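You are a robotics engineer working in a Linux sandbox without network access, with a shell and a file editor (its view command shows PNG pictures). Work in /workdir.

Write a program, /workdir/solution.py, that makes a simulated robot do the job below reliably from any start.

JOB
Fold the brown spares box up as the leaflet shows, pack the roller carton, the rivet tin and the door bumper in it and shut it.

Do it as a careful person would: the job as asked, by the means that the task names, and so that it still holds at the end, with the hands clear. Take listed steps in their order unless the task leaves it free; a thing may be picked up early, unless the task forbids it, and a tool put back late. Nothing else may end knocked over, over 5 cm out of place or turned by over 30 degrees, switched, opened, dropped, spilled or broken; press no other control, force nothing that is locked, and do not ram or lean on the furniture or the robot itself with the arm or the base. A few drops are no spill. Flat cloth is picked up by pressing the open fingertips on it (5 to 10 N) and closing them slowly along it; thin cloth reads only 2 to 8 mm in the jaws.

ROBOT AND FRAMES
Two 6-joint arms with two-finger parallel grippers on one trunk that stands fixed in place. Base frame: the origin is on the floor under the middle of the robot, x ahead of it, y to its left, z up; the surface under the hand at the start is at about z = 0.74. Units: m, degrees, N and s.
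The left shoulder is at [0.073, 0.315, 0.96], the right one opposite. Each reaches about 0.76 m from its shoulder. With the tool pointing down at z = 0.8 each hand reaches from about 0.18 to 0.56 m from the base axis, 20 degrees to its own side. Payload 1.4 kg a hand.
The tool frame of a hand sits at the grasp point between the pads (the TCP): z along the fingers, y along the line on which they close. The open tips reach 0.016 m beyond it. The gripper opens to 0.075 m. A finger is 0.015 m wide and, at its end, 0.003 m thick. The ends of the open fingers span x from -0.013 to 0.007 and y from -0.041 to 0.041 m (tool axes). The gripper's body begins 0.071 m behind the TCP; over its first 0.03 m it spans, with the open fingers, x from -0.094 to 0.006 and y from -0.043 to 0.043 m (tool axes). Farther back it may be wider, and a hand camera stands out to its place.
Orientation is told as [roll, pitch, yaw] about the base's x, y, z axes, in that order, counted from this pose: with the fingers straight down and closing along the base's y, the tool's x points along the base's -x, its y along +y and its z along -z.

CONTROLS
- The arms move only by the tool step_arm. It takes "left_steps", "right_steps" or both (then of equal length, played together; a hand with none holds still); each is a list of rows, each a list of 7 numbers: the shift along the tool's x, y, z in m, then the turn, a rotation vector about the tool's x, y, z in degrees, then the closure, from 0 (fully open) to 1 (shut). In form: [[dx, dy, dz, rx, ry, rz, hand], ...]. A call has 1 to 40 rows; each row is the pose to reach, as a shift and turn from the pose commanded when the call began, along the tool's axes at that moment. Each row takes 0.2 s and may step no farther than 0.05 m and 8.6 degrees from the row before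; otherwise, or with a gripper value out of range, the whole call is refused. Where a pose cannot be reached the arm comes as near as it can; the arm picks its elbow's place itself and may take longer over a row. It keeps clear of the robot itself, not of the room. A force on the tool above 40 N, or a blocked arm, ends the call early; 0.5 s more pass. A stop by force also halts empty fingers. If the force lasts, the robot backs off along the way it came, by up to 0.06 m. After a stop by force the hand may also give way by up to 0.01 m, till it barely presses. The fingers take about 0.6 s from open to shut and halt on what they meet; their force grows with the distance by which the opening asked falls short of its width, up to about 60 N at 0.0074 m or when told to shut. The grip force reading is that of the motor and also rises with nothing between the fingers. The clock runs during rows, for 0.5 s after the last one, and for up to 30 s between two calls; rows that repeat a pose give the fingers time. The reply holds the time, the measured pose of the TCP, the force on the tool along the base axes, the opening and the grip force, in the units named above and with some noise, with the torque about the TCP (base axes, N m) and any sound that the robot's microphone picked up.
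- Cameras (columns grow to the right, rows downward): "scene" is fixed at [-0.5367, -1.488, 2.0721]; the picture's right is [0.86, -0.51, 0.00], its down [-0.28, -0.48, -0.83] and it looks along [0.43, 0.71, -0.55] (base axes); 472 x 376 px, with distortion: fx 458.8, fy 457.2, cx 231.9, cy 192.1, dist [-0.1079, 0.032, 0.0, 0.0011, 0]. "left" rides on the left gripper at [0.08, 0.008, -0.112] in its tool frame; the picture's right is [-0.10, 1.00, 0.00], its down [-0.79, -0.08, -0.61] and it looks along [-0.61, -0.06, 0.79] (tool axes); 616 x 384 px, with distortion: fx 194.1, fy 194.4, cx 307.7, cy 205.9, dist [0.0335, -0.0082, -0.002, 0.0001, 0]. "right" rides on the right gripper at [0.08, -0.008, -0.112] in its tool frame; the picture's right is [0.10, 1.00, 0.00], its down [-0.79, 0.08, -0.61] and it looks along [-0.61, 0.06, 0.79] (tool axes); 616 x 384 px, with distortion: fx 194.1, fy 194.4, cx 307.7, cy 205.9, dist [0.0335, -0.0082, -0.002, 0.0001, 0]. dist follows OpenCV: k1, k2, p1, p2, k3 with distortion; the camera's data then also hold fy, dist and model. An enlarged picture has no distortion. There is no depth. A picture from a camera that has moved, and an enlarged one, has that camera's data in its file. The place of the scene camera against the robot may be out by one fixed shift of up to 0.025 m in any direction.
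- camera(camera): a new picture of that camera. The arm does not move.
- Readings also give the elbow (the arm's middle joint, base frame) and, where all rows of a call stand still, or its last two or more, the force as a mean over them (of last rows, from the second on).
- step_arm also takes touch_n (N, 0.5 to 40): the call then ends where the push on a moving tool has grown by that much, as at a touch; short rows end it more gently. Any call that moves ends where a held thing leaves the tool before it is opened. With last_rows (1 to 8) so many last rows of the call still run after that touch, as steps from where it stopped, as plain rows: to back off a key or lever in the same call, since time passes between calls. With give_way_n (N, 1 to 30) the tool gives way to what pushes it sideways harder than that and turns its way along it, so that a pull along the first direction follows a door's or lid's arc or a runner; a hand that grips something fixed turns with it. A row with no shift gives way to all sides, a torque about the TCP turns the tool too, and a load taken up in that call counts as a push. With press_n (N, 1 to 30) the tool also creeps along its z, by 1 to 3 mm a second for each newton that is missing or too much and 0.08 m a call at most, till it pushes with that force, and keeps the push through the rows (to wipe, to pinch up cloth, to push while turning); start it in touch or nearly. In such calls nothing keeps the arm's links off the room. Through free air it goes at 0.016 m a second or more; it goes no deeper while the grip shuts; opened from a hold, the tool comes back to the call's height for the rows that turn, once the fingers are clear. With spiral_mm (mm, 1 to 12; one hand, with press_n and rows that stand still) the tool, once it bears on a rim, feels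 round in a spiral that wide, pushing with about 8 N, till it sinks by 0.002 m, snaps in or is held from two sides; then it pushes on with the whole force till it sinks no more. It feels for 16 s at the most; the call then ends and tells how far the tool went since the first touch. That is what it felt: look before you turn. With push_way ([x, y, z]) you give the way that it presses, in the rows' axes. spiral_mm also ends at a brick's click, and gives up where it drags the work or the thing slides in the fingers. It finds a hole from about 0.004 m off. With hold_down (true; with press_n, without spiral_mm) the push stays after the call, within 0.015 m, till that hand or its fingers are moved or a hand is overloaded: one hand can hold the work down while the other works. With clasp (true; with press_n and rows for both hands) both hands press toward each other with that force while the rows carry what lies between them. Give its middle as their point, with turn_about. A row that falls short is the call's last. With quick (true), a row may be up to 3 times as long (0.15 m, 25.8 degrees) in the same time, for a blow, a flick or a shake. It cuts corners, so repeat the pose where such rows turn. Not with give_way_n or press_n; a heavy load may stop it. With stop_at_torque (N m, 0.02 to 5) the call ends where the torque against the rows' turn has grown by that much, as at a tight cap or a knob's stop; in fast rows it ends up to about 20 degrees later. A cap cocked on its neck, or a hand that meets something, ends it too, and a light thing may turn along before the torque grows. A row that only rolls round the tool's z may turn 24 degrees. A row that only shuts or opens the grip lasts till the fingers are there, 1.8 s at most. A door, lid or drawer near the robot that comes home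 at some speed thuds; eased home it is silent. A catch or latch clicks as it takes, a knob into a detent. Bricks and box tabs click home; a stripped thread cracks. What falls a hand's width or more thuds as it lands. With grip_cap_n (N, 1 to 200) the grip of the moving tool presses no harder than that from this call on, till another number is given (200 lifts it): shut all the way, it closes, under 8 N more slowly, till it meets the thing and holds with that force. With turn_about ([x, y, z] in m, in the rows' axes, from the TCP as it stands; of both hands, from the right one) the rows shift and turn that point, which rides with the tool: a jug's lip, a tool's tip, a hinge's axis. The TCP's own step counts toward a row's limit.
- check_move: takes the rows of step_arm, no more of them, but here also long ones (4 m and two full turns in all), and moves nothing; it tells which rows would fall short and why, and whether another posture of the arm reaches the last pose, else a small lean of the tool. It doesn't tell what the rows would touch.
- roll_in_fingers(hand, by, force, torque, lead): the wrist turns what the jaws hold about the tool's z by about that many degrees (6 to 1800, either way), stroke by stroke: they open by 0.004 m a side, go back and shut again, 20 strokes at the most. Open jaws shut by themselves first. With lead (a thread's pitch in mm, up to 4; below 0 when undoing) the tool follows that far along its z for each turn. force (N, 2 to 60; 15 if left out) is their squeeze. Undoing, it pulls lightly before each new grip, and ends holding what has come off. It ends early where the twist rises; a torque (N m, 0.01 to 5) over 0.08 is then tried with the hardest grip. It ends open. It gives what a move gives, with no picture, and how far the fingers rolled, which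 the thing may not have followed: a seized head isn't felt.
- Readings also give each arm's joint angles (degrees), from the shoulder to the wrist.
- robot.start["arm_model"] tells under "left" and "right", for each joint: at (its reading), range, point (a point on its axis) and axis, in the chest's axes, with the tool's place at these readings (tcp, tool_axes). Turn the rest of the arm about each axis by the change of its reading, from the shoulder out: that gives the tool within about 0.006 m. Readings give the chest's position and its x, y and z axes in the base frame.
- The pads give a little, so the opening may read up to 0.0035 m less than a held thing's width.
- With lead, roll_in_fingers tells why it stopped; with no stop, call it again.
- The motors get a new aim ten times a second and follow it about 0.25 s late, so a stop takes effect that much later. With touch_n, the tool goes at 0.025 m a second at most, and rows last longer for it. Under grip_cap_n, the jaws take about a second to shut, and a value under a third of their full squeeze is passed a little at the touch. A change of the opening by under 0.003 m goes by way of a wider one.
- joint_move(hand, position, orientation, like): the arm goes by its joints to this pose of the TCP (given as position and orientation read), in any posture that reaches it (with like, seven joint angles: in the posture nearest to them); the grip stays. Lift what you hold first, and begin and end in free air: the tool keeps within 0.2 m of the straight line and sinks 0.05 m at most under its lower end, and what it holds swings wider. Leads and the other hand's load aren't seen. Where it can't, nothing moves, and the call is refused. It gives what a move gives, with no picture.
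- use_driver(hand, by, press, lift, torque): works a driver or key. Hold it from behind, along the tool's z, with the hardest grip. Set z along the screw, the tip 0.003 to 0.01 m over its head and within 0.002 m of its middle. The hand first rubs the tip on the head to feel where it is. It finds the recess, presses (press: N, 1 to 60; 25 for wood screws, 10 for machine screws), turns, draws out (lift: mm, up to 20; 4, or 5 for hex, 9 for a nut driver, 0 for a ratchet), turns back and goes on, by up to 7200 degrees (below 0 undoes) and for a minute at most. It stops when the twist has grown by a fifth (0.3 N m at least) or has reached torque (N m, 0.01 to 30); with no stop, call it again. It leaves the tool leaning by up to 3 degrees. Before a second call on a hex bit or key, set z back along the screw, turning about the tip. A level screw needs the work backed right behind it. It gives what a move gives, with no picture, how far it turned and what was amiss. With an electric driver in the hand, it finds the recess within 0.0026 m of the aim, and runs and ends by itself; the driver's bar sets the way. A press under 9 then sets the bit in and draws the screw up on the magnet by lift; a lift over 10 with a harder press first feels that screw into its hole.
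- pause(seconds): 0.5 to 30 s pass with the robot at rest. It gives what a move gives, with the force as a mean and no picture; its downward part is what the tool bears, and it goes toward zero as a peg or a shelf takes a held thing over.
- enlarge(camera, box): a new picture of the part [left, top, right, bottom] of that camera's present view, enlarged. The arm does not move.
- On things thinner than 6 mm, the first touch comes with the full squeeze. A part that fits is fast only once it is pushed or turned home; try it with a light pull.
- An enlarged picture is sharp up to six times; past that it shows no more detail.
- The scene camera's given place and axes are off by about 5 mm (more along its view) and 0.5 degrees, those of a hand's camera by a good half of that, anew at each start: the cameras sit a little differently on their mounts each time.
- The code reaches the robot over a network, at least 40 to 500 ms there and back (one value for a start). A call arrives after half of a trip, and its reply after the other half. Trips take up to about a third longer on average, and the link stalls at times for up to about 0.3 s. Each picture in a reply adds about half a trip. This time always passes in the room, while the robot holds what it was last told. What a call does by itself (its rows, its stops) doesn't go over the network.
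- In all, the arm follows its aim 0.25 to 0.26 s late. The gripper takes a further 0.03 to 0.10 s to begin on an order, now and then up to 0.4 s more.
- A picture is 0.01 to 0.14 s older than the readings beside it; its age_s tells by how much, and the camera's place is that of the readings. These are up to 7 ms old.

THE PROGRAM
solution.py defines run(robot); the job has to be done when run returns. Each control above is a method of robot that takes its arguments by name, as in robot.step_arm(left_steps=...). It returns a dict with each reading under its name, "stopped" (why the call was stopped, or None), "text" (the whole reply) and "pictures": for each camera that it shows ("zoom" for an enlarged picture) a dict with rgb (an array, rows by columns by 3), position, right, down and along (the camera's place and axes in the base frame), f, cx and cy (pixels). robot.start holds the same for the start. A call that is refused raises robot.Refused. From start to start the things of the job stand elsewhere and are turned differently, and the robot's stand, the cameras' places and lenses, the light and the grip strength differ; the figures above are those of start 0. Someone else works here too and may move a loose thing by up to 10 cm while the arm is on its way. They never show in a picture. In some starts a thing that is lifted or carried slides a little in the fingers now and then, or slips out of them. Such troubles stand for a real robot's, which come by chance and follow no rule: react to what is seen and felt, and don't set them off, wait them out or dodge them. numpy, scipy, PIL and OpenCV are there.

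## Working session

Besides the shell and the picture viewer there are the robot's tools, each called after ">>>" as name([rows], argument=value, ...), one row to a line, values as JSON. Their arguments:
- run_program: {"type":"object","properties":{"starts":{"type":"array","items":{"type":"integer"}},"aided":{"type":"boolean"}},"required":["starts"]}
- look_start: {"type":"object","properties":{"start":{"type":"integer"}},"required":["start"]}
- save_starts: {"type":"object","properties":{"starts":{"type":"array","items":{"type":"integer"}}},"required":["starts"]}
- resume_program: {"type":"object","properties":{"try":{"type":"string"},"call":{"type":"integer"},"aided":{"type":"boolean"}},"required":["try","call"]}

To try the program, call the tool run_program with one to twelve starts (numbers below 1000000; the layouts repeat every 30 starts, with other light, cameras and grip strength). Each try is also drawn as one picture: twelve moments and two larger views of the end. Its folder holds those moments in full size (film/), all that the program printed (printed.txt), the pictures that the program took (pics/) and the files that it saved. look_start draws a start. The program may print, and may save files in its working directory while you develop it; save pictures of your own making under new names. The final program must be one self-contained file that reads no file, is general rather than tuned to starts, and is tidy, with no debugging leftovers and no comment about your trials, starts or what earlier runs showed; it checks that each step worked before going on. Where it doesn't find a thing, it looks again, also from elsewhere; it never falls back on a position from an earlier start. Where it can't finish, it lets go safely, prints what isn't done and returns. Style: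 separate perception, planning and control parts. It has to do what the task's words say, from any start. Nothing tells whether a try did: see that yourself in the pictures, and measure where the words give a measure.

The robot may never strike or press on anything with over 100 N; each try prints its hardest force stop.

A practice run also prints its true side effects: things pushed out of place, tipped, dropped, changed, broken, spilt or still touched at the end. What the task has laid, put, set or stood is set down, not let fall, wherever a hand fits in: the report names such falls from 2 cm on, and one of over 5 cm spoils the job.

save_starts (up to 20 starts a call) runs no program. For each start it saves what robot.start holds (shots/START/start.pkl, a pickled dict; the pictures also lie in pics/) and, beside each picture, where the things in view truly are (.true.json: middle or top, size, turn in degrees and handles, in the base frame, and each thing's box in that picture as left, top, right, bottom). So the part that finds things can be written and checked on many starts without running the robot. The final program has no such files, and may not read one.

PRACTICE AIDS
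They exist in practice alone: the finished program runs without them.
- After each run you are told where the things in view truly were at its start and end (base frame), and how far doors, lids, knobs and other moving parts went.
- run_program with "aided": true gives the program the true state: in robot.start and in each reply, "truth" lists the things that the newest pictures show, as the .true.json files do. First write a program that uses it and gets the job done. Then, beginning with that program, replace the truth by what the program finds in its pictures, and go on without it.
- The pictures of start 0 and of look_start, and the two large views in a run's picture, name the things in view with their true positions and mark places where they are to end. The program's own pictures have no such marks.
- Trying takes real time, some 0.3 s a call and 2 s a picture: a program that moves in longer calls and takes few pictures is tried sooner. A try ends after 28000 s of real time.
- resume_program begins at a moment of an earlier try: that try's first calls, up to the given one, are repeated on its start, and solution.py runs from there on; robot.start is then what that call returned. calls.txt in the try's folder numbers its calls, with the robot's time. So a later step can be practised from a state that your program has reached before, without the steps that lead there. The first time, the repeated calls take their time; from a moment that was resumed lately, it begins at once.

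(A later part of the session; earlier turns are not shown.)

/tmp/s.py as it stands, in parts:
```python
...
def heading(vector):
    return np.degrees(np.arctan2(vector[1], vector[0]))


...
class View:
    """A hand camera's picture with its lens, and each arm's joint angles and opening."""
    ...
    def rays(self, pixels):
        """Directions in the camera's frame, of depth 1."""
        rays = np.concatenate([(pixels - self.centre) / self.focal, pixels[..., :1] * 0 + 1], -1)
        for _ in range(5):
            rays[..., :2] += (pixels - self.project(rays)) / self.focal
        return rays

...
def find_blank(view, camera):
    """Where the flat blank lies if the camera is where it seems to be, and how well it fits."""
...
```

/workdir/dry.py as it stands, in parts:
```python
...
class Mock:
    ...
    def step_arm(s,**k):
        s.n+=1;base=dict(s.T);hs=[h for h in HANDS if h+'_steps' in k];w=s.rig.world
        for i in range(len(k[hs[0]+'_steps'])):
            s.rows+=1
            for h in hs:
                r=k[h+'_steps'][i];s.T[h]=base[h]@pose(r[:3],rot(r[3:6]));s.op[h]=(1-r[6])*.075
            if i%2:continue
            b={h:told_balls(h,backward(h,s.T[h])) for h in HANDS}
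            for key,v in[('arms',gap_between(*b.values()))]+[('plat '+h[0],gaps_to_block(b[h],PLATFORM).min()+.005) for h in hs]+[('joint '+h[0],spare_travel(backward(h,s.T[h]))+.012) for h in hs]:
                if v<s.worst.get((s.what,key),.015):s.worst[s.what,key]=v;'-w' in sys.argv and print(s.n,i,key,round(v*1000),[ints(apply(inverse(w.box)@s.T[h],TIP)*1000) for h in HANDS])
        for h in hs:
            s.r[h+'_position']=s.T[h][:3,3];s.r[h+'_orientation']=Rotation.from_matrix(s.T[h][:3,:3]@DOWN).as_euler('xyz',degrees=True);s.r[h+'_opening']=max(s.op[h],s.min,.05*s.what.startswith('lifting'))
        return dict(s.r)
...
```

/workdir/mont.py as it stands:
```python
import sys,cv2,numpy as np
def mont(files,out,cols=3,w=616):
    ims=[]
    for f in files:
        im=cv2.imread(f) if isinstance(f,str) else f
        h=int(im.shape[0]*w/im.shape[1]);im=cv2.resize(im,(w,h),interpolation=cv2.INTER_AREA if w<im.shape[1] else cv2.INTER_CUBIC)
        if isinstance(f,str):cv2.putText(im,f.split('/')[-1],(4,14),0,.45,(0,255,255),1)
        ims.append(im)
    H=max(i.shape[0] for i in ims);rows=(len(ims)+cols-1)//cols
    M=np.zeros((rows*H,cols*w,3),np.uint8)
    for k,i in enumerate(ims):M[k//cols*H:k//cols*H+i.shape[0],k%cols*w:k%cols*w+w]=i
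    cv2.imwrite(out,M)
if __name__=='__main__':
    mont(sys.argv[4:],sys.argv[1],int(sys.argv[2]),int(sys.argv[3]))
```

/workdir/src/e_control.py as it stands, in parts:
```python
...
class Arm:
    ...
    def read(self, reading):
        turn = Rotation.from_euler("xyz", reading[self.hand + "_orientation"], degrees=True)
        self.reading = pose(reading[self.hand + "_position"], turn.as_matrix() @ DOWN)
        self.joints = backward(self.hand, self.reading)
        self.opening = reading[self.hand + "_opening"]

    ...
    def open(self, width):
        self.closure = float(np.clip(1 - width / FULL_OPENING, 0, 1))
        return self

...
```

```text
truly, parts that move: brown spares box right front ear turns from 90 (shut) to 0 (open) degrees: -0 at the start, -2.7 to 134.2 on the way, 89.6 at the end; brown spares box right back ear turns from 90 (shut) to 0 (open) degrees: 0 at the start, -2.7 to 151 on the way, 89.6 at the end; brown spares box inner wall turns from 90 (shut) to 0 (open) degrees: -0 at the start, -0 to 109.1 on the way, 99.3 at the end; brown spares box wall top turns from 90 (shut) to 0 (open) degrees: -0 at the start, -0 to 97.2 on the way, 79.8 at the end; brown spares box right lid wing turns from 90 (shut) to 0 (open) degrees: 0 at the start, 0 to 158.8 on the way, 94.5 at the end; brown spares box front wall turns from 90 (shut) to 0 (open) degrees: -0 at the start, -0.2 to 94.3 on the way, 89.6 at the end; brown spares box right side turns from 90 (shut) to 0 (open) degrees: 0 at the start, 0 to 135.8 on the way, 89.6 at the end; brown spares box back wall turns from 90 (shut) to 0 (open) degrees: -0 at the start, -0.9 to 90.5 on the way, 89.4 at the end
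The box is folded, packed and shut.

start 48: the program ran to its end; ended at 1009 s after 395 calls; force stops 0; side effects: none; picture: runs/076_start48/film.png
truly, at the start (base frame, m): brown spares box middle [0.423, -0.131, 0.741], turned -22.0 degrees; roller carton middle [0.364, 0.248, 0.751], turned -15.0 degrees; brown spares box inside top [0.424, -0.13, 0.743], turned -22.0 degrees; rivet tin middle [0.495, 0.286, 0.75], turned -4.0 degrees; door bumper middle [0.376, -0.396, 0.75], turned -160.0 degrees; brown spares box front wall middle [0.384, -0.227, 0.741], turned to -0.0 degrees (shut 90.0, open 0.0); brown spares box wall top middle [0.373, -0.254, 0.741], turned to -0.0 degrees (shut 90.0, open 0.0); brown spares box inner wall middle [0.362, -0.282, 0.741], turned to -0.0 degrees (shut 90.0, open 0.0); brown spares box left front ear middle [0.275, -0.181, 0.741], turned to -0.0 degrees (shut 90.0, open 0.0); brown spares box right front ear middle [0.494, -0.271, 0.741], turned to -0.0 degrees (shut 90.0, open 0.0); brown spares box left side middle [0.314, -0.086, 0.741], turned to -0.0 degrees (shut 90.0, open 0.0); brown spares box right side middle [0.533, -0.176, 0.741], turned to -0.0 degrees (shut 90.0, open 0.0); brown spares box left back ear middle [0.353, 0.008, 0.741], turned to 0.0 degrees (shut 90.0, open 0.0); brown spares box left lid wing middle [0.401, 0.099, 0.741], turned to 0.0 degrees (shut 90.0, open 0.0); brown spares box back wall middle [0.462, -0.036, 0.741], turned to -0.0 degrees (shut 90.0, open 0.0); brown spares box right back ear middle [0.571, -0.081, 0.741], turned to 0.0 degrees (shut 90.0, open 0.0)
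truly, at the end (base frame, m): brown spares box middle [0.383, -0.077, 0.741], turned 0.0 degrees; brown spares box wall top middle [0.383, -0.151, 0.795], turned to 81.8 degrees (shut 90.0, open 0.0); brown spares box front wall middle [0.383, -0.154, 0.768], turned to 89.5 degrees (shut 90.0, open 0.0); brown spares box inner wall middle [0.383, -0.147, 0.769], turned to 97.4 degrees (shut 90.0, open 0.0); brown spares box lid middle [0.384, -0.07, 0.792], turned to 94.4 degrees (shut 90.0, open 0.0); brown spares box left side middle [0.292, -0.076, 0.768], turned to 89.7 degrees (shut 90.0, open 0.0); brown spares box left lid wing middle [0.298, -0.072, 0.771], turned to 93.3 degrees (shut 90.0, open 0.0); brown spares box right side middle [0.475, -0.078, 0.768], turned to 89.7 degrees (shut 90.0, open 0.0); brown spares box back wall middle [0.384, 0.0, 0.768], turned to 87.9 degrees (shut 90.0, open 0.0); grey care caddy middle [0.455, 0.591, 0.756], turned -90.0 degrees; leaflet middle [0.715, -0.098, 0.885], turned -90.0 degrees
truly, parts that move: brown spares box front wall turns from 90 (shut) to 0 (open) degrees: -0 at the start, -0.3 to 94.7 on the way, 89.5 at the end; brown spares box wall top turns from 90 (shut) to 0 (open) degrees: -0 at the start, -0 to 96.9 on the way, 81.8 at the end; brown spares box inner wall turns from 90 (shut) to 0 (open) degrees: -0 at the start, -0 to 100.9 on the way, 97.4 at the end; brown spares box left front ear turns from 90 (shut) to 0 (open) degrees: -0 at the start, -4.5 to 134.3 on the way, 89.6 at the end; brown spares box right front ear turns from 90 (shut) to 0 (open) degrees: -0 at the start, -3.2 to 134.1 on the way, 89.6 at the end; brown spares box left side turns from 90 (shut) to 0 (open) degrees: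 -0 at the start, -0 to 136.8 on the way, 89.7 at the end; brown spares box right side turns from 90 (shut) to 0 (open) degrees: -0 at the start, -0 to 136.1 on the way, 89.7 at the end; brown spares box left back ear turns from 90 (shut) to 0 (open) degrees: 0 at the start, -4.5 to 151.8 on the way, 89.5 at the end
The box is folded, packed and shut.

start 49: the program ran to its end; ended at 1135 s after 430 calls; force stops 0; side effects: none; picture: runs/076_start49/film.png
truly, at the start (base frame, m): brown spares box middle [0.35, -0.069, 0.741], turned -171.0 degrees; roller carton middle [0.329, 0.247, 0.751], turned -17.0 degrees; brown spares box inside top [0.351, -0.07, 0.743], turned -171.0 degrees; rivet tin middle [0.232, 0.195, 0.75], turned 20.0 degrees; door bumper middle [0.36, -0.476, 0.75], turned -64.0 degrees; brown spares box back wall middle [0.367, -0.171, 0.741], turned to -0.0 degrees (shut 90.0, open 0.0); brown spares box inner wall middle [0.324, 0.092, 0.741], turned to -0.0 degrees (shut 90.0, open 0.0); brown spares box wall top middle [0.329, 0.063, 0.741], turned to -0.0 degrees (shut 90.0, open 0.0); brown spares box front wall middle [0.334, 0.033, 0.741], turned to -0.0 degrees (shut 90.0, open 0.0); brown spares box lid middle [0.383, -0.267, 0.741], turned to 0.0 degrees (shut 90.0, open 0.0); brown spares box right back ear middle [0.25, -0.189, 0.741], turned to 0.0 degrees (shut 90.0, open 0.0); brown spares box left back ear middle [0.483, -0.151, 0.741], turned to 0.0 degrees (shut 90.0, open 0.0); brown spares box right front ear middle [0.218, 0.014, 0.741], turned to -0.0 degrees (shut 90.0, open 0.0); brown spares box right side middle [0.234, -0.088, 0.741], turned to 0.0 degrees (shut 90.0, open 0.0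); brown spares box left front ear middle [0.451, 0.051, 0.741], turned to -0.0 degrees (shut 90.0, open 0.0); brown spares box right lid wing middle [0.277, -0.288, 0.741], turned to 0.0 degrees (shut 90.0, open 0.0)
truly, at the end (base frame, m): brown spares box middle [0.372, 0.075, 0.741], turned 179.0 degrees; brown spares box wall top middle [0.372, 0.149, 0.795], turned to 81.2 degrees (shut 90.0, open 0.0); brown spares box right front ear middle [0.31, 0.149, 0.768], turned to 89.6 degrees (shut 90.0, open 0.0); brown spares box front wall middle [0.372, 0.152, 0.768], turned to 89.5 degrees (shut 90.0, open 0.0); brown spares box inner wall middle [0.372, 0.145, 0.769], turned to 98.0 degrees (shut 90.0, open 0.0); brown spares box lid flap middle [0.372, 0.141, 0.766], turned to 86.5 degrees (shut 90.0, open 0.0); brown spares box lid middle [0.371, 0.07, 0.791], turned to 93.5 degrees (shut 90.0, open 0.0); brown spares box right lid wing middle [0.286, 0.073, 0.771], turned to 94.3 degrees (shut 90.0, open 0.0); brown spares box right side middle [0.28, 0.076, 0.768], turned to 89.6 degrees (shut 90.0, open 0.0); brown spares box left side middle [0.463, 0.075, 0.768], turned to 89.6 degrees (shut 90.0, open 0.0); grey care caddy middle [0.355, 0.541, 0.756], turned -90.0 degrees; brown spares box back wall middle [0.371, -0.002, 0.768], turned to 89.1 degrees (shut 90.0, open 0.0); leaflet middle [0.618, -0.086, 0.885], turned -90.0 degrees
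truly, parts that move: brown spares box back wall turns from 90 (shut) to 0 (open) degrees: -0 at the start, -0.7 to 90.5 on the way, 89.1 at the end; brown spares box inner wall turns from 90 (shut) to 0 (open) degrees: -0 at the start, -0 to 102 on the way, 98 at the end; brown spares box wall top turns from 90 (shut) to 0 (open) degrees: -0 at the start, -0 to 96.5 on the way, 81.2 at the end; brown spares box front wall turns from 90 (shut) to 0 (open) degrees: -0 at the start, -0.2 to 94.2 on the way, 89.5 at the end; brown spares box lid turns from 90 (shut) to 0 (open) degrees: 0 at the start, -0.2 to 93.5 on the way, 93.5 at the end; brown spares box right back ear turns from 90 (shut) to 0 (open) degrees: 0 at the start, -1.7 to 151.5 on the way, 89.6 at the end; brown spares box left back ear turns from 90 (shut) to 0 (open) degrees: 0 at the start, -4 to 149.7 on the way, 89.6 at the end; brown spares box right front ear turns from 90 (shut) to 0 (open) degrees: -0 at the start, -1.7 to 134.8 on the way, 89.6 at the end
packing the rivet tin: a move was cut short (left hand out of reach, approached as far as the arm can: row 4 (row 4: the arm would meet the robot's body; short by 0.005 m and 0.0 degrees))
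The box is folded, packed and shut.

start 59: the program ran to its end; ended at 882 s after 329 calls; force stops 0; side effects: none; picture: runs/076_start59/film.png
truly, at the start (base frame, m): brown spares box middle [0.365, -0.068, 0.741], turned 173.0 degrees; roller carton middle [0.438, 0.257, 0.751], turned 17.0 degrees; brown spares box inside top [0.364, -0.07, 0.743], turned 173.0 degrees; rivet tin middle [0.244, 0.129, 0.75], turned -16.0 degrees; door bumper middle [0.317, -0.451, 0.75], turned 31.0 degrees; brown spares box inner wall middle [0.385, 0.093, 0.741], turned to -0.0 degrees (shut 90.0, open 0.0); brown spares box wall top middle [0.381, 0.064, 0.741], turned to -0.0 degrees (shut 90.0, open 0.0); brown spares box right front ear middle [0.26, 0.048, 0.741], turned to -0.0 degrees (shut 90.0, open 0.0); brown spares box front wall middle [0.378, 0.034, 0.741], turned to -0.0 degrees (shut 90.0, open 0.0); brown spares box back wall middle [0.351, -0.171, 0.741], turned to -0.0 degrees (shut 90.0, open 0.0); brown spares box right back ear middle [0.234, -0.155, 0.741], turned to 0.0 degrees (shut 90.0, open 0.0); brown spares box right side middle [0.247, -0.053, 0.741], turned to 0.0 degrees (shut 90.0, open 0.0); brown spares box lid middle [0.339, -0.268, 0.741], turned to 0.0 degrees (shut 90.0, open 0.0); brown spares box right lid wing middle [0.232, -0.258, 0.741], turned to 0.0 degrees (shut 90.0, open 0.0); brown spares box left front ear middle [0.495, 0.018, 0.741], turned to -0.0 degrees (shut 90.0, open 0.0); brown spares box left back ear middle [0.469, -0.185, 0.741], turned to 0.0 degrees (shut 90.0, open 0.0)
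truly, at the end (base frame, m): brown spares box middle [0.365, -0.069, 0.741], turned 173.0 degrees; roller carton middle [0.437, -0.46, 0.751], turned -3.0 degrees; brown spares box inside top [0.364, -0.07, 0.743], turned 173.0 degrees; rivet tin middle [0.544, -0.452, 0.75], turned 172.0 degrees; door bumper middle [0.317, -0.451, 0.75], turned 31.0 degrees; brown spares box lid middle [0.339, -0.268, 0.741], turned to 0.0 degrees (shut 90.0, open 0.0); brown spares box lid flap middle [0.327, -0.361, 0.741], turned to 0.0 degrees (shut 90.0, open 0.0); brown spares box right lid wing middle [0.232, -0.258, 0.741], turned to 0.0 degrees (shut 90.0, open 0.0); brown spares box left lid wing middle [0.445, -0.285, 0.741], turned to 0.0 degrees (shut 90.0, open 0.0); brown spares box back wall middle [0.351, -0.171, 0.741], turned to -0.0 degrees (shut 90.0, open 0.0); brown spares box right back ear middle [0.235, -0.155, 0.742], turned to -0.0 degrees (shut 90.0, open 0.0); brown spares box left back ear middle [0.469, -0.185, 0.742], turned to -0.0 degrees (shut 90.0, open 0.0); brown spares box inner wall middle [0.385, 0.093, 0.742], turned to -0.0 degrees (shut 90.0, open 0.0); brown spares box wall top middle [0.381, 0.063, 0.742], turned to -0.0 degrees (shut 90.0, open 0.0); brown spares box right side middle [0.247, -0.054, 0.742], turned to 0.0 degrees (shut 90.0, open 0.0); brown spares box right front ear middle [0.26, 0.048, 0.742], turned to 0.0 degrees (shut 90.0, open 0.0)
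truly, parts that move: brown spares box inner wall turns from 90 (shut) to 0 (open) degrees: -0 at the start, -0 to -0 on the way, -0 at the end; brown spares box wall top turns from 90 (shut) to 0 (open) degrees: -0 at the start, -0 to -0 on the way, -0 at the end; brown spares box right front ear turns from 90 (shut) to 0 (open) degrees: -0 at the start, -0 to -0 on the way, 0 at the end; brown spares box front wall turns from 90 (shut) to 0 (open) degrees: -0 at the start, -0 to -0 on the way, 0 at the end; brown spares box back wall turns from 90 (shut) to 0 (open) degrees: -0 at the start, -0 to -0 on the way, -0 at the end; brown spares box right back ear turns from 90 (shut) to 0 (open) degrees: 0 at the start, 0 to 0 on the way, -0 at the end; brown spares box right side turns from 90 (shut) to 0 (open) degrees: 0 at the start, 0 to 0 on the way, 0 at the end; brown spares box lid turns from 90 (shut) to 0 (open) degrees: 0 at the start, 0 to 0 on the way, 0 at the end
sliding the box: the hands have no room to work
sliding the box: the hands have no room to work
sliding the box: the hands have no room to work
sliding the box: the hands have no room to work
lifting the edge of the inner: sliding the box did not work
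sliding the box: the hands have no room to work
sliding the box: the hands have no room to work
sliding the box: the hands have no room to work
sliding the box: the hands have no room to work
lifting the edge of the inner: sliding the box did not work
sliding the box: the hands have no room to work
sliding the box: the hands have no room to work
sliding the box: the hands have no room to work
sliding the box: the hands have no room to work
lifting the edge of the inner: sliding the box did not work
sliding the box: the hands have no room to work
sliding the box: the hands have no room to work
sliding the box: the hands have no room to work
sliding the box: the hands have no room to work
lifting the edge of the inner: sliding the box did not work
sliding the box: the hands have no room to work
sliding the box: the hands have no room to work
sliding the box: the hands have no room to work
sliding the box: the hands have no room to work
lifting the edge of the inner: sliding the box did not work
sliding the box: the hands have no room to work
sliding the box: the hands have no room to work
sliding the box: the hands have no room to work
sliding the box: the hands have no room to work
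lifting the edge of the inner: sliding the box did not work
Stopped: lifting the edge of the inner did not work. Not done: lift the front edge, fold the sides, fold the ears, lock the front wall, fold the lid's wings and flap, raise the back wall, pack the roller carton, pack the rivet tin, pack the door bumper, shut the box.
```

```bash
cd /workdir; ls runs/076_start30 runs/076_start30/film; ls runs/076_start30/pics | tail -24 | tr '\n' ' '
```

```text
runs/076_start30:
calls.txt
film
film.png
pics
printed.txt
solution.py

runs/076_start30/film:
00_0s.png
01_36s.png
02_61s.png
03_116s.png
04_175s.png
05_218s.png
06_309s.png
07_387s.png
08_558s.png
09_774s.png
10_867s.png
11_982s.png
404_left.json 404_left.png 408_left.json 408_left.png 410_left.json 410_left.png 416_left.json 416_left.png 418_left.json 418_left.png 423_left.json 423_left.png 428_left.json 428_left.png 429_right.json 429_right.png 439_left.json 439_left.png 440_right.json 440_right.png 443_left.json 443_left.png 444_right.json 444_right.png 
```

View /workdir/runs/076_start30/film.png

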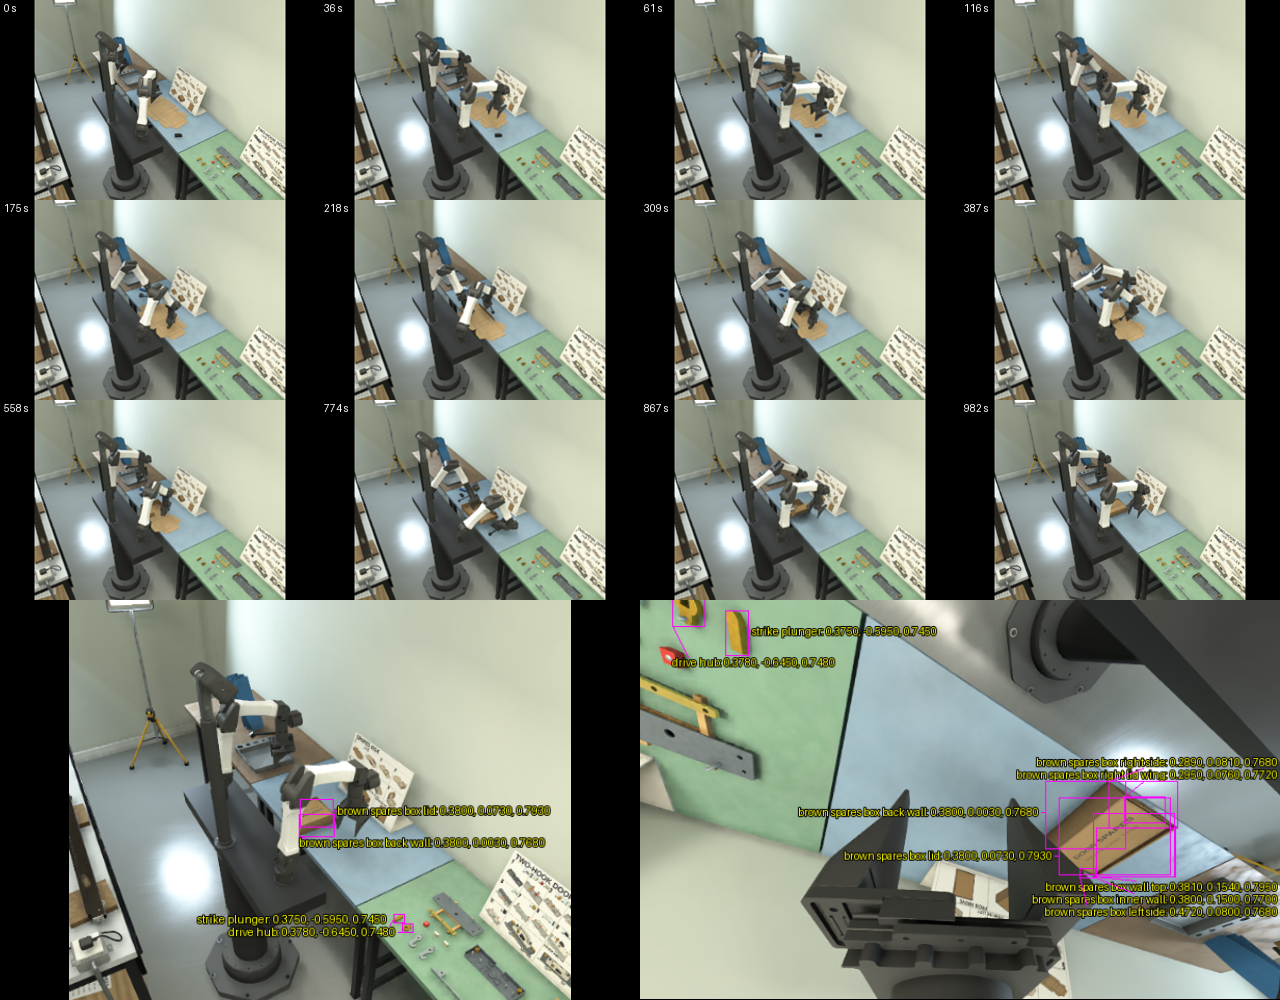

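```bash
cd /workdir && cat > t_end.py <<'E'
"""python t_end.py RUNPREFIX : montage of the last picture before shutting and the last picture (pics/end.png)"""
import sys,glob,json,re,cv2,numpy as np
def crop(f,P,half=.135,size=210):
    c=json.load(open(f[:-4]+'.json'));im=cv2.imread(f)
    p=np.array(c['position']);R=np.array([c['right'],c['down'],c['along']]);d=P-p;dist=np.linalg.norm(d);a=d/dist
    r=np.cross(a,[0,0,1.]) if abs(a[2])<.9 else np.cross(a,[1.,0,0]);r/=np.linalg.norm(r);dn=np.cross(a,r)
    u=np.linspace(-half,half,size)/dist;rays=a+u[None,:,None]*r+u[:,None,None]*dn;q=rays@R.T
    x,y=q[...,0]/q[...,2],q[...,1]/q[...,2];r2=x*x+y*y;k=c['dist'];s=1+k[0]*r2+k[1]*r2*r2
    return cv2.remap(im,(c['f']*x*s+c['cx']).astype('f4'),(c['f']*y*s+c['cy']).astype('f4'),cv2.INTER_CUBIC)
tiles=[]
for run in sorted(glob.glob(f'runs/{sys.argv[1]}*')):
    if 'packed and shut' not in open(run+'/printed.txt').read():continue
    fs=sorted(glob.glob(run+'/pics/*.png'),key=lambda f:int(f.split('/')[-1].split('_')[0]));n=int(run.split('start')[1]);m=n%30==18
    hand='right' if m else 'left';hs=[hand in f.split('/')[-1] for f in fs]
    i=max(i for i in range(2,len(fs)-1) if hs[i] and hs[i-1] and hs[i+1])
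    P=np.array([.378,-.075 if m else .075,.76])
    t=np.hstack([crop(fs[i],P),crop(fs[-2],P)]);cv2.putText(t,str(n),(4,18),0,.6,(0,255,255),2);tiles.append(t)
while len(tiles)%3:tiles.append(tiles[0]*0)
cv2.imwrite('pics/end.png',np.vstack([np.hstack(tiles[i:i+3]) for i in range(0,len(tiles),3)]))
E
python t_end.py 076
```

```text
(no output)
```

View /workdir/pics/end.png

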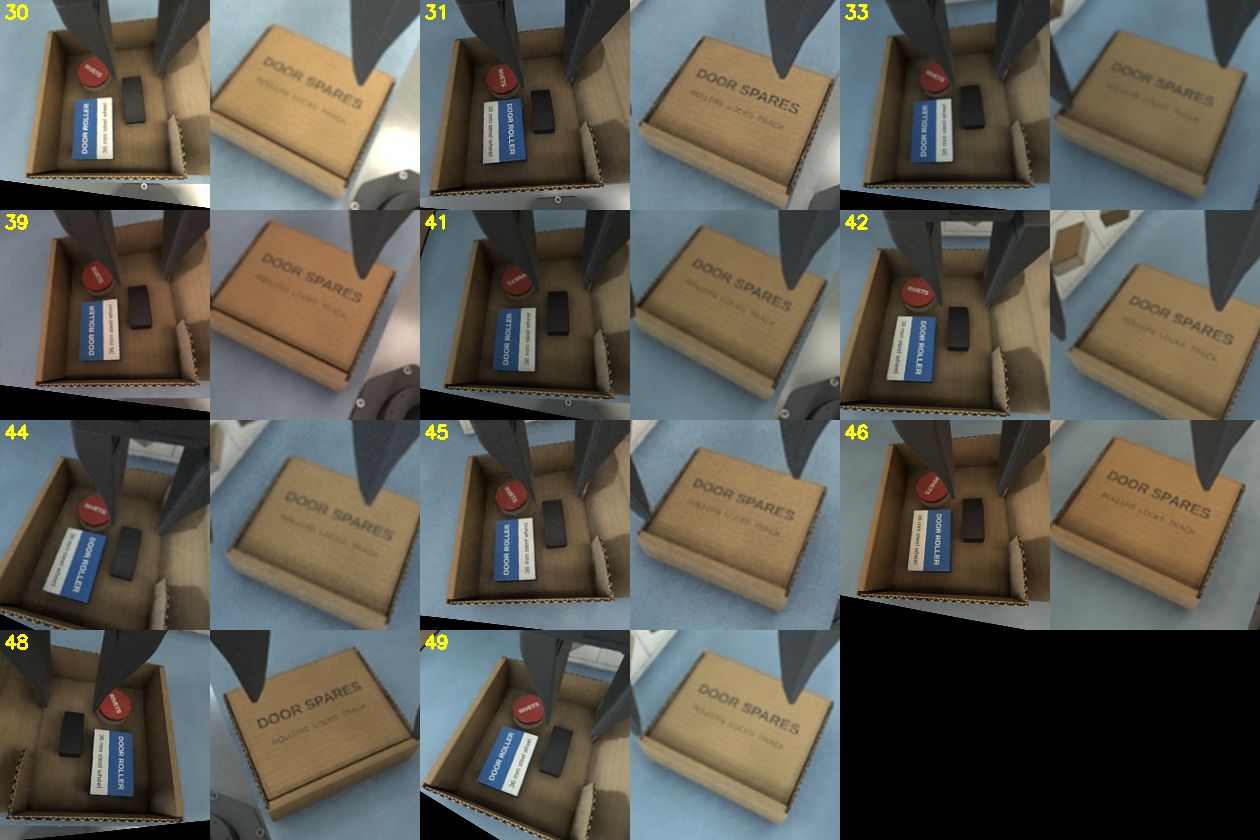

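```bash
cd /workdir; ls pics | tr '\n' ' '
```

```text
end.png fit.png m.png thing.png 
```

```bash
cd /workdir && sed -n 150,366p src/c_world.py
```

```text
        self.state[part] *= kept
        self.covariance[part] *= kept
        self.covariance[:, part] *= kept
        self.covariance[part, part] += np.diag(self.SLACK_SPREAD ** 2) * (1 - kept ** 2)
        self.seen_from[hand] = joints

    # ---- what the cameras show

    def observe(self, view, guess=None):
        """Fit the state to a picture. Gives the share of the expected edges that it shows, if any are."""
        self.forget_slack(view.hand, view.joints)
        prior, firmness = self.state.copy(), np.linalg.inv(self.covariance)
        twists = self._camera_twists(view)
        reach = agreeing = None
        for turn in range(8):
            camera = self.camera(view)
            edges = Edges(view, camera, self.box, self.angles, self.arms_in(view))
            if len(edges.points) < 15:
                break
            slopes = self._slopes(edges, camera, twists)
            if reach is None:
                reach = np.clip(3 * np.sqrt((slopes @ self.covariance * slopes).sum(1).max()), 6, 24)
            if guess is not None and turn < 2:
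                moved = apply(guess @ inverse(self.box), edges.points)
                offsets = ((view.project(moved) - edges.pixels) * edges.normal).sum(1)
                weights = np.full(len(offsets), 0.05)
            else:
                offsets = edges.search(reach)
                agreeing = (np.abs(offsets) < 1).mean()
                weights = np.nan_to_num(1 / (1 + (offsets / max(reach / 5, 0.6)) ** 2))
                reach = max(3, round(reach * 0.6))
            information = firmness + slopes.T * weights @ slopes
            pull = slopes.T @ np.nan_to_num(weights * offsets) + firmness @ (prior - self.state)
            self.state += np.linalg.solve(information, pull)
        self.last = edges, (offsets if agreeing is not None else [])  # build: drop
        if agreeing is None or agreeing < 0.4:
            self.state = prior
        else:
            self.covariance = np.linalg.inv(information)
        return agreeing

    def arms_in(self, view):
        """The parts of the arms that may hide something from this camera."""
        parts = []
        for hand, (joints, opening) in view.arms.items():
            other = hand != view.hand
            parts += [hand_balls(self.tool(hand, joints), opening, camera=other)]
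            parts += [arm_balls(hand, joints)] * other
        return np.vstack(parts)

    def _camera_twists(self, view):
        """Shift and turn (radians) of the camera for each unit of the state."""
        twists, camera = np.zeros((len(self.state), 6)), self.camera(view)
        for index in range(self.ERRORS[view.hand].start, self.SLACK[view.hand].stop):
            self.state[index] += 0.01
            moved = self.camera(view)
            self.state[index] -= 0.01
            twists[index] = *(moved - camera)[:3, 3], *np.radians(rotvec(moved @ inverse(camera)))
        return twists / 0.01

    def _slopes(self, edges, camera, twists):
        """Pixels that each edge point moves outward for each unit of the state."""
        gradient, box = edges.gradient(), self.box

        def moments(point):
            return np.cross(edges.points - point, gradient)

        slopes = -np.hstack([gradient, moments(camera[:3, 3])]) @ twists.T
        slopes[:, self.BOX] = np.hstack([gradient * MM, np.radians(moments(box[:3, 3]))])
        frames = fold(self.angles)
        for k, crease in enumerate(CREASES):
            frame, panel = box @ frames[crease], PANELS[crease]
            turning = np.radians(moments(apply(frame, panel.pivot)) @ frame[:3, :3] @ panel.axis)
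            slopes[:, self.ANGLES.start + k] = turning * HANGS_ON[edges.owner, k]
        return slopes


class Chart:
    """A picture laid out on a level plane, as seen from above. Rows run along x, columns along y."""

    def __init__(self, view, camera, corner, size, cell, height=TABLE_Z):
        self.corner, self.cell = np.asarray(corner, float), cell
        cells = np.stack(np.indices(np.round(np.array(size) / cell).astype(int)), -1)
        self.places = np.dstack([self.corner + cells * cell, np.full(cells.shape[:2], height)])
        local = apply(inverse(camera), self.places)
        self.seen = view.shows(local)
        self.rgb = view.colours(view.project(local))


def find_blank(view, camera):
    """Where the flat blank lies if the camera is where it seems to be, and how well it fits."""
    chart = Chart(view, camera, (-0.25, -0.9), (1.3, 1.8), 5 * MM)
    light = chart.rgb.mean(-1)
    telling = chart.seen & (light > 0.55 * np.median(light[chart.seen]))
    evidence = ((2 * brownness(chart.rgb) - 1) * telling).astype(np.float32)
    half, best = 72, (0.0, None)
    for yaw in range(-180, 180, 4):
        shape = np.zeros((2 * half + 1,) * 2, np.float32)
        for panel in PANELS.values():
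            corners = panel.outline @ rot(Z * yaw)[:2, :2].T / chart.cell + half
            cv2.fillPoly(shape, [np.round(corners[:, ::-1]).astype(np.int32)], 1.0)
        template = 2 * shape - cv2.dilate(shape, np.ones((13, 13), np.uint8))
        fit = cv2.matchTemplate(evidence, template / np.abs(template).sum(), cv2.TM_CCORR)
        row, column = np.unravel_index(fit.argmax(), fit.shape)
        if fit.max() > best[0]:
            best = fit.max(), pose(chart.places[row + half, column + half], rot(Z * yaw))
    return best


PANEL_CORNERS = {name: np.array([[x, y, z] for x, y in panel.outline for z in (MM / 2, BOARD - MM / 2)])
                 for name, panel in PANELS.items()}


class BoxMatch:
    """Tells how well a box of any pose and folding would explain a view."""

    def __init__(self, canvas):
        self.canvas = canvas
        self.board = ((2 * brownness(canvas.rgb) - 1) * canvas.open).astype(np.float32)
        down, right = np.gradient(np.log(canvas.rgb + 20), axis=(0, 1))
        products = np.dstack([(a * b).mean(-1) for a in (right, down) for b in (right, down)])
        self.contrast = cv2.GaussianBlur(products, (0, 0), 1.5).reshape(*canvas.open.shape, 2, 2)

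    def area(self, box, angles):
        """The board-coloured pixels that the box would cover, less the others."""
        frames = fold(angles)
        return self.canvas.total(self.board, [apply(box @ frames[name], corners)
                                              for name, corners in PANEL_CORNERS.items()])

    def rims(self, box, angles):
        """The pixels along the cut edges in sight that show a line, less the others."""
        frames, canvas = fold(angles), self.canvas
        stack = np.array([frames[name] for name in PANELS])[EDGE_OWNER]
        points = np.einsum("nij,nj->ni", stack[:, :3, :3], EDGE_PLACE) + stack[:, :3, 3]
        along = np.einsum("nij,nj->ni", stack[:, :3, :3], np.cross(EDGE_OUTWARD, Z)) * 2 * MM
        keep = first_hit(frames, apply(inverse(box), canvas.camera[:3, 3]), points) > 0.99
        keep &= canvas.view.shows(apply(canvas.back @ box, points))
        a, b = (canvas.pixels(apply(canvas.back @ box, (points + s * along)[keep])) for s in (-1, 1))
        columns, rows = np.clip(np.round((a + b) / 2), 0, canvas.view.size - 1).astype(int).T
        normal = unit(b - a)[:, ::-1] * [1, -1]
        strength = np.sqrt(np.einsum("ni,nij,nj->n", normal, self.contrast[rows, columns], normal) + 1e-9)
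        drawn = np.zeros_like(self.board)
        for start, end, value in zip(a.round(), b.round(), np.minimum(strength / 0.05, 1) - 0.5):
            cv2.line(drawn, tuple(map(int, start)), tuple(map(int, end)), float(value), 4)
        return drawn[canvas.open].sum()

    def score(self, box, angles):
        return self.area(box, angles) + 2.5 * self.rims(box, angles)


def search_pose(world, matches, spread):
    """Put the box where it covers most of the board in these views, starting out this far apart."""
    def placed(x):
        return world.box @ pose([*x[:2], 0], rot(Z * x[2]))

    def area(x):
        return sum(match.area(placed(x), angles) for match in matches)

    angles = world.angles
    starts = {(x * spread, y * spread, 0.0) for x in (-1, 0, 1) for y in (-1, 0, 1)}
    peaks = [climb(area, start, (8 * MM, 8 * MM, 4), 3) for start in starts]
    world.place_box(placed(max(peaks, key=lambda peak: peak[0])[1]))


def search_angles(world, matches, creases):
    """Set these creases to the angles that best explain the views."""
    def score(values):
        angles = {**expected, **dict(zip(creases, values))}
        surprise = np.minimum(np.abs(values - start), 30).sum()
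        return sum(match.score(box, angles) for match in matches) - 3 * surprise

    if not creases:
        return
    box, expected = world.box, world.angles
    start = np.array([expected[crease] for crease in creases])
    grid = itertools.product(range(0, 111, (3, 8, 14)[len(creases) - 1]), repeat=len(creases))
    likeliest = sorted(map(np.array, grid), key=score)[-3:]
    peaks = [climb(score, values, [4.0] * len(creases), 2) for values in [start] + likeliest]
    for crease, angle in zip(creases, max(peaks, key=lambda peak: peak[0])[1]):
        world.expect(crease, angle, 3)


def fit_blank(world, views):
    """Find the flat blank. Tells whether both hands have seen it."""
    finds = sorted([(*find_blank(view, world.camera(view)), world.camera(view), view) for view in views],
                   key=lambda find: -find[0])
    finds, hands = [find for find in finds if find[0] > 0.4], set()
    for _, blank, camera, view in finds:
        if not hands:
            world.place_box(blank)
        if (world.observe(view, inverse(camera) @ blank) or 0) > 0.5:
            hands.add(view.hand)
    return len(hands) == 2


def colour_cast(world, views):
    """By what a camera multiplies red, green and blue, to judge by the flat blank."""
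    panels = [apply(world.box, PANEL_CORNERS[name]) for name in ("floor", "lid")]
    colours = np.vstack([canvas.rgb[canvas.open & (canvas.cover(panels) > 0)] + 1
                         for canvas in map(world.canvas, views)])
    return np.median(colours / colours.mean(1, keepdims=True), axis=0) / BOARD_COLOUR


def fit_box(world, views, creases, spread=0.0):
    """Find the box near where it was, and the angles of these creases. Tells whether that worked."""
    matches = [BoxMatch(world.canvas(view)) for view in views]
    before = world.state.copy(), world.covariance.copy()
    if spread:
        search_pose(world, matches, spread)
    search_angles(world, matches, creases)
    search_pose(world, matches, 0.0)
    search_angles(world, matches, creases)
    world.loosen_box(5 * MM, 2)
    if max([world.observe(view) or 0 for view in views], default=0) > 0.55:
        return True
    world.state, world.covariance = before
    return False
```

```bash
cd /workdir && grep -n "class View" -A32 src/c_vision.py; ls runs/076_start59/pics | head -14 | tr '\n' ' '; head -8 runs/076_start59/calls.txt | cut -c1-200; ls runs | head -30 | tr '\n' ' '; ls runs/00[2-4]*/pics | grep zoom | head; ls old old/*/ | head -60 | tr '\n' ' '
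```

```text
9:class View:
10-    """A hand camera's picture with its lens, and each arm's joint angles and opening."""
11-
12-    def __init__(self, picture, hand, arms, cast=1):
13-        self.hand, self.arms, self.joints = hand, arms, arms[hand][0]
14-        self.rgb = cv2.GaussianBlur(np.asarray(picture["rgb"], np.float32), (0, 0), 0.7) / cast
15-        self.size = np.array(self.rgb.shape[1::-1])
16-        self.focal = np.array([picture["f"], picture.get("fy", picture["f"])], float)
17-        self.centre = np.array([picture["cx"], picture["cy"]], float)
18-        self.dist = np.asarray(picture.get("dist", np.zeros(5)), float)
19-        u, _, v = np.linalg.svd(np.array([picture["right"], picture["down"], picture["along"]]).T)
20-        self.told = pose(picture["position"], u @ v)
21-
22-    def project(self, local):
23-        """Pixels of points that are given in the camera's frame."""
24-        depth = np.maximum(local[..., 2], 1e-4)
25-        x, y = local[..., 0] / depth, local[..., 1] / depth
26-        k1, k2, p1, p2, k3 = self.dist
27-        r2 = np.minimum(x * x + y * y, 4.0)
28-        gain = 1 + r2 * (k1 + r2 * (k2 + r2 * k3))
29-        bent = np.stack([x * gain + 2 * p1 * x * y + p2 * (r2 + 2 * x * x),
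30-                         y * gain + 2 * p2 * x * y + p1 * (r2 + 2 * y * y)], -1)
31-        return bent * self.focal + self.centre
32-
33-    def rays(self, pixels):
34-        """Directions in the camera's frame, of depth 1."""
35-        rays = np.concatenate([(pixels - self.centre) / self.focal, pixels[..., :1] * 0 + 1], -1)
36-        for _ in range(5):
37-            rays[..., :2] += (pixels - self.project(rays)) / self.focal
38-        return rays
39-
40-    def shows(self, local, border=3):
41-        pixels = self.project(local)
000_left.json 000_left.png 000_right.json 000_right.png 000_scene.json 000_scene.png 001_left.json 001_left.png 003_right.json 003_right.png 004_left.json 004_left.png 008_right.json 008_right.png 1 0.1 s camera
2 1.7 s pause
3 1.9 s camera
4 2.2 s camera
5 4.6 s step_arm
6 6.5 s step_arm
7 6.7 s camera
8 7.0 s camera
002_start7 004_start7 005_start7 006_start9 007_start24 007_start7 008_start24 009_start24 010_start24 011_start24 012_start24 013_start24 014_start24 015_start24 016_start24 017_start24 018_start24 019_start24 020_start24 021_start24 022_start24 023_start24 024_start24 025_start24 026_start24 027_start24 028_start24 029_start24 030_start24 031_start24 001_zoom.json
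001_zoom.png
002_zoom.json
002_zoom.png
003_zoom.json
003_zoom.png
004_zoom.json
004_zoom.png
005_zoom.json
005_zoom.png
old: exp solution_076.py src_057  old/exp/: calib0.py calib1.py dev.py dry.py exp1.py exp_front.py lib0.py prim.py stages.py t1.py t_ang.py t_gap.py t_start.py  old/src_057/: __pycache__ a_geometry.py b_arm.py c_vision.py c_world.py d_plan.py e_control.py 
```

```bash
cd /workdir && ls runs/00[2-6]*/pics/*zoom.png; python - <<'E'
import sys;sys.path.insert(0,'/workdir')
from dev import *
import json
from PIL import Image
for f in ['001_left','003_right','004_left','008_right']:
    p=json.load(open(f'runs/076_start59/pics/{f}.json'));p['rgb']=np.array(Image.open(f'runs/076_start59/pics/{f}.png').convert('RGB'))
    v=View(p,'left',{'left':(None,0)})
    fit,b=find_blank(v,v.told);print(f,round(fit,2),b[:2,3].round(3),round(heading(b[:2,0])))
E
```

```text
runs/002_start7/pics/001_zoom.png
runs/002_start7/pics/002_zoom.png
runs/002_start7/pics/003_zoom.png
runs/002_start7/pics/004_zoom.png
runs/002_start7/pics/005_zoom.png
runs/002_start7/pics/006_zoom.png
runs/002_start7/pics/007_zoom.png
runs/002_start7/pics/008_zoom.png
runs/005_start7/pics/003_zoom.png
runs/005_start7/pics/004_zoom.png
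runs/005_start7/pics/005_zoom.png
runs/005_start7/pics/006_zoom.png
runs/005_start7/pics/007_zoom.png
runs/005_start7/pics/008_zoom.png
runs/005_start7/pics/009_zoom.png
runs/006_start9/pics/001_zoom.png
runs/006_start9/pics/002_zoom.png
runs/006_start9/pics/003_zoom.png
runs/006_start9/pics/004_zoom.png
runs/006_start9/pics/005_zoom.png
runs/006_start9/pics/008_zoom.png
runs/006_start9/pics/011_zoom.png
runs/006_start9/pics/015_zoom.png
runs/006_start9/pics/017_zoom.png
runs/006_start9/pics/021_zoom.png
runs/006_start9/pics/023_zoom.png
001_left 0.66 [ 0.4 -0.2] -172
003_right 0.87 [ 0.4 -0.1] -8
004_left 0.66 [ 0.4 -0.2] -172
008_right 0.87 [ 0.4 -0.1] -8
```

```bash
cd /workdir && python mont.py pics/m.png 4 320 runs/002_start7/pics/00[1-8]_zoom.png runs/005_start7/pics/00[3-6]_zoom.png
```

```text
(no output)
```

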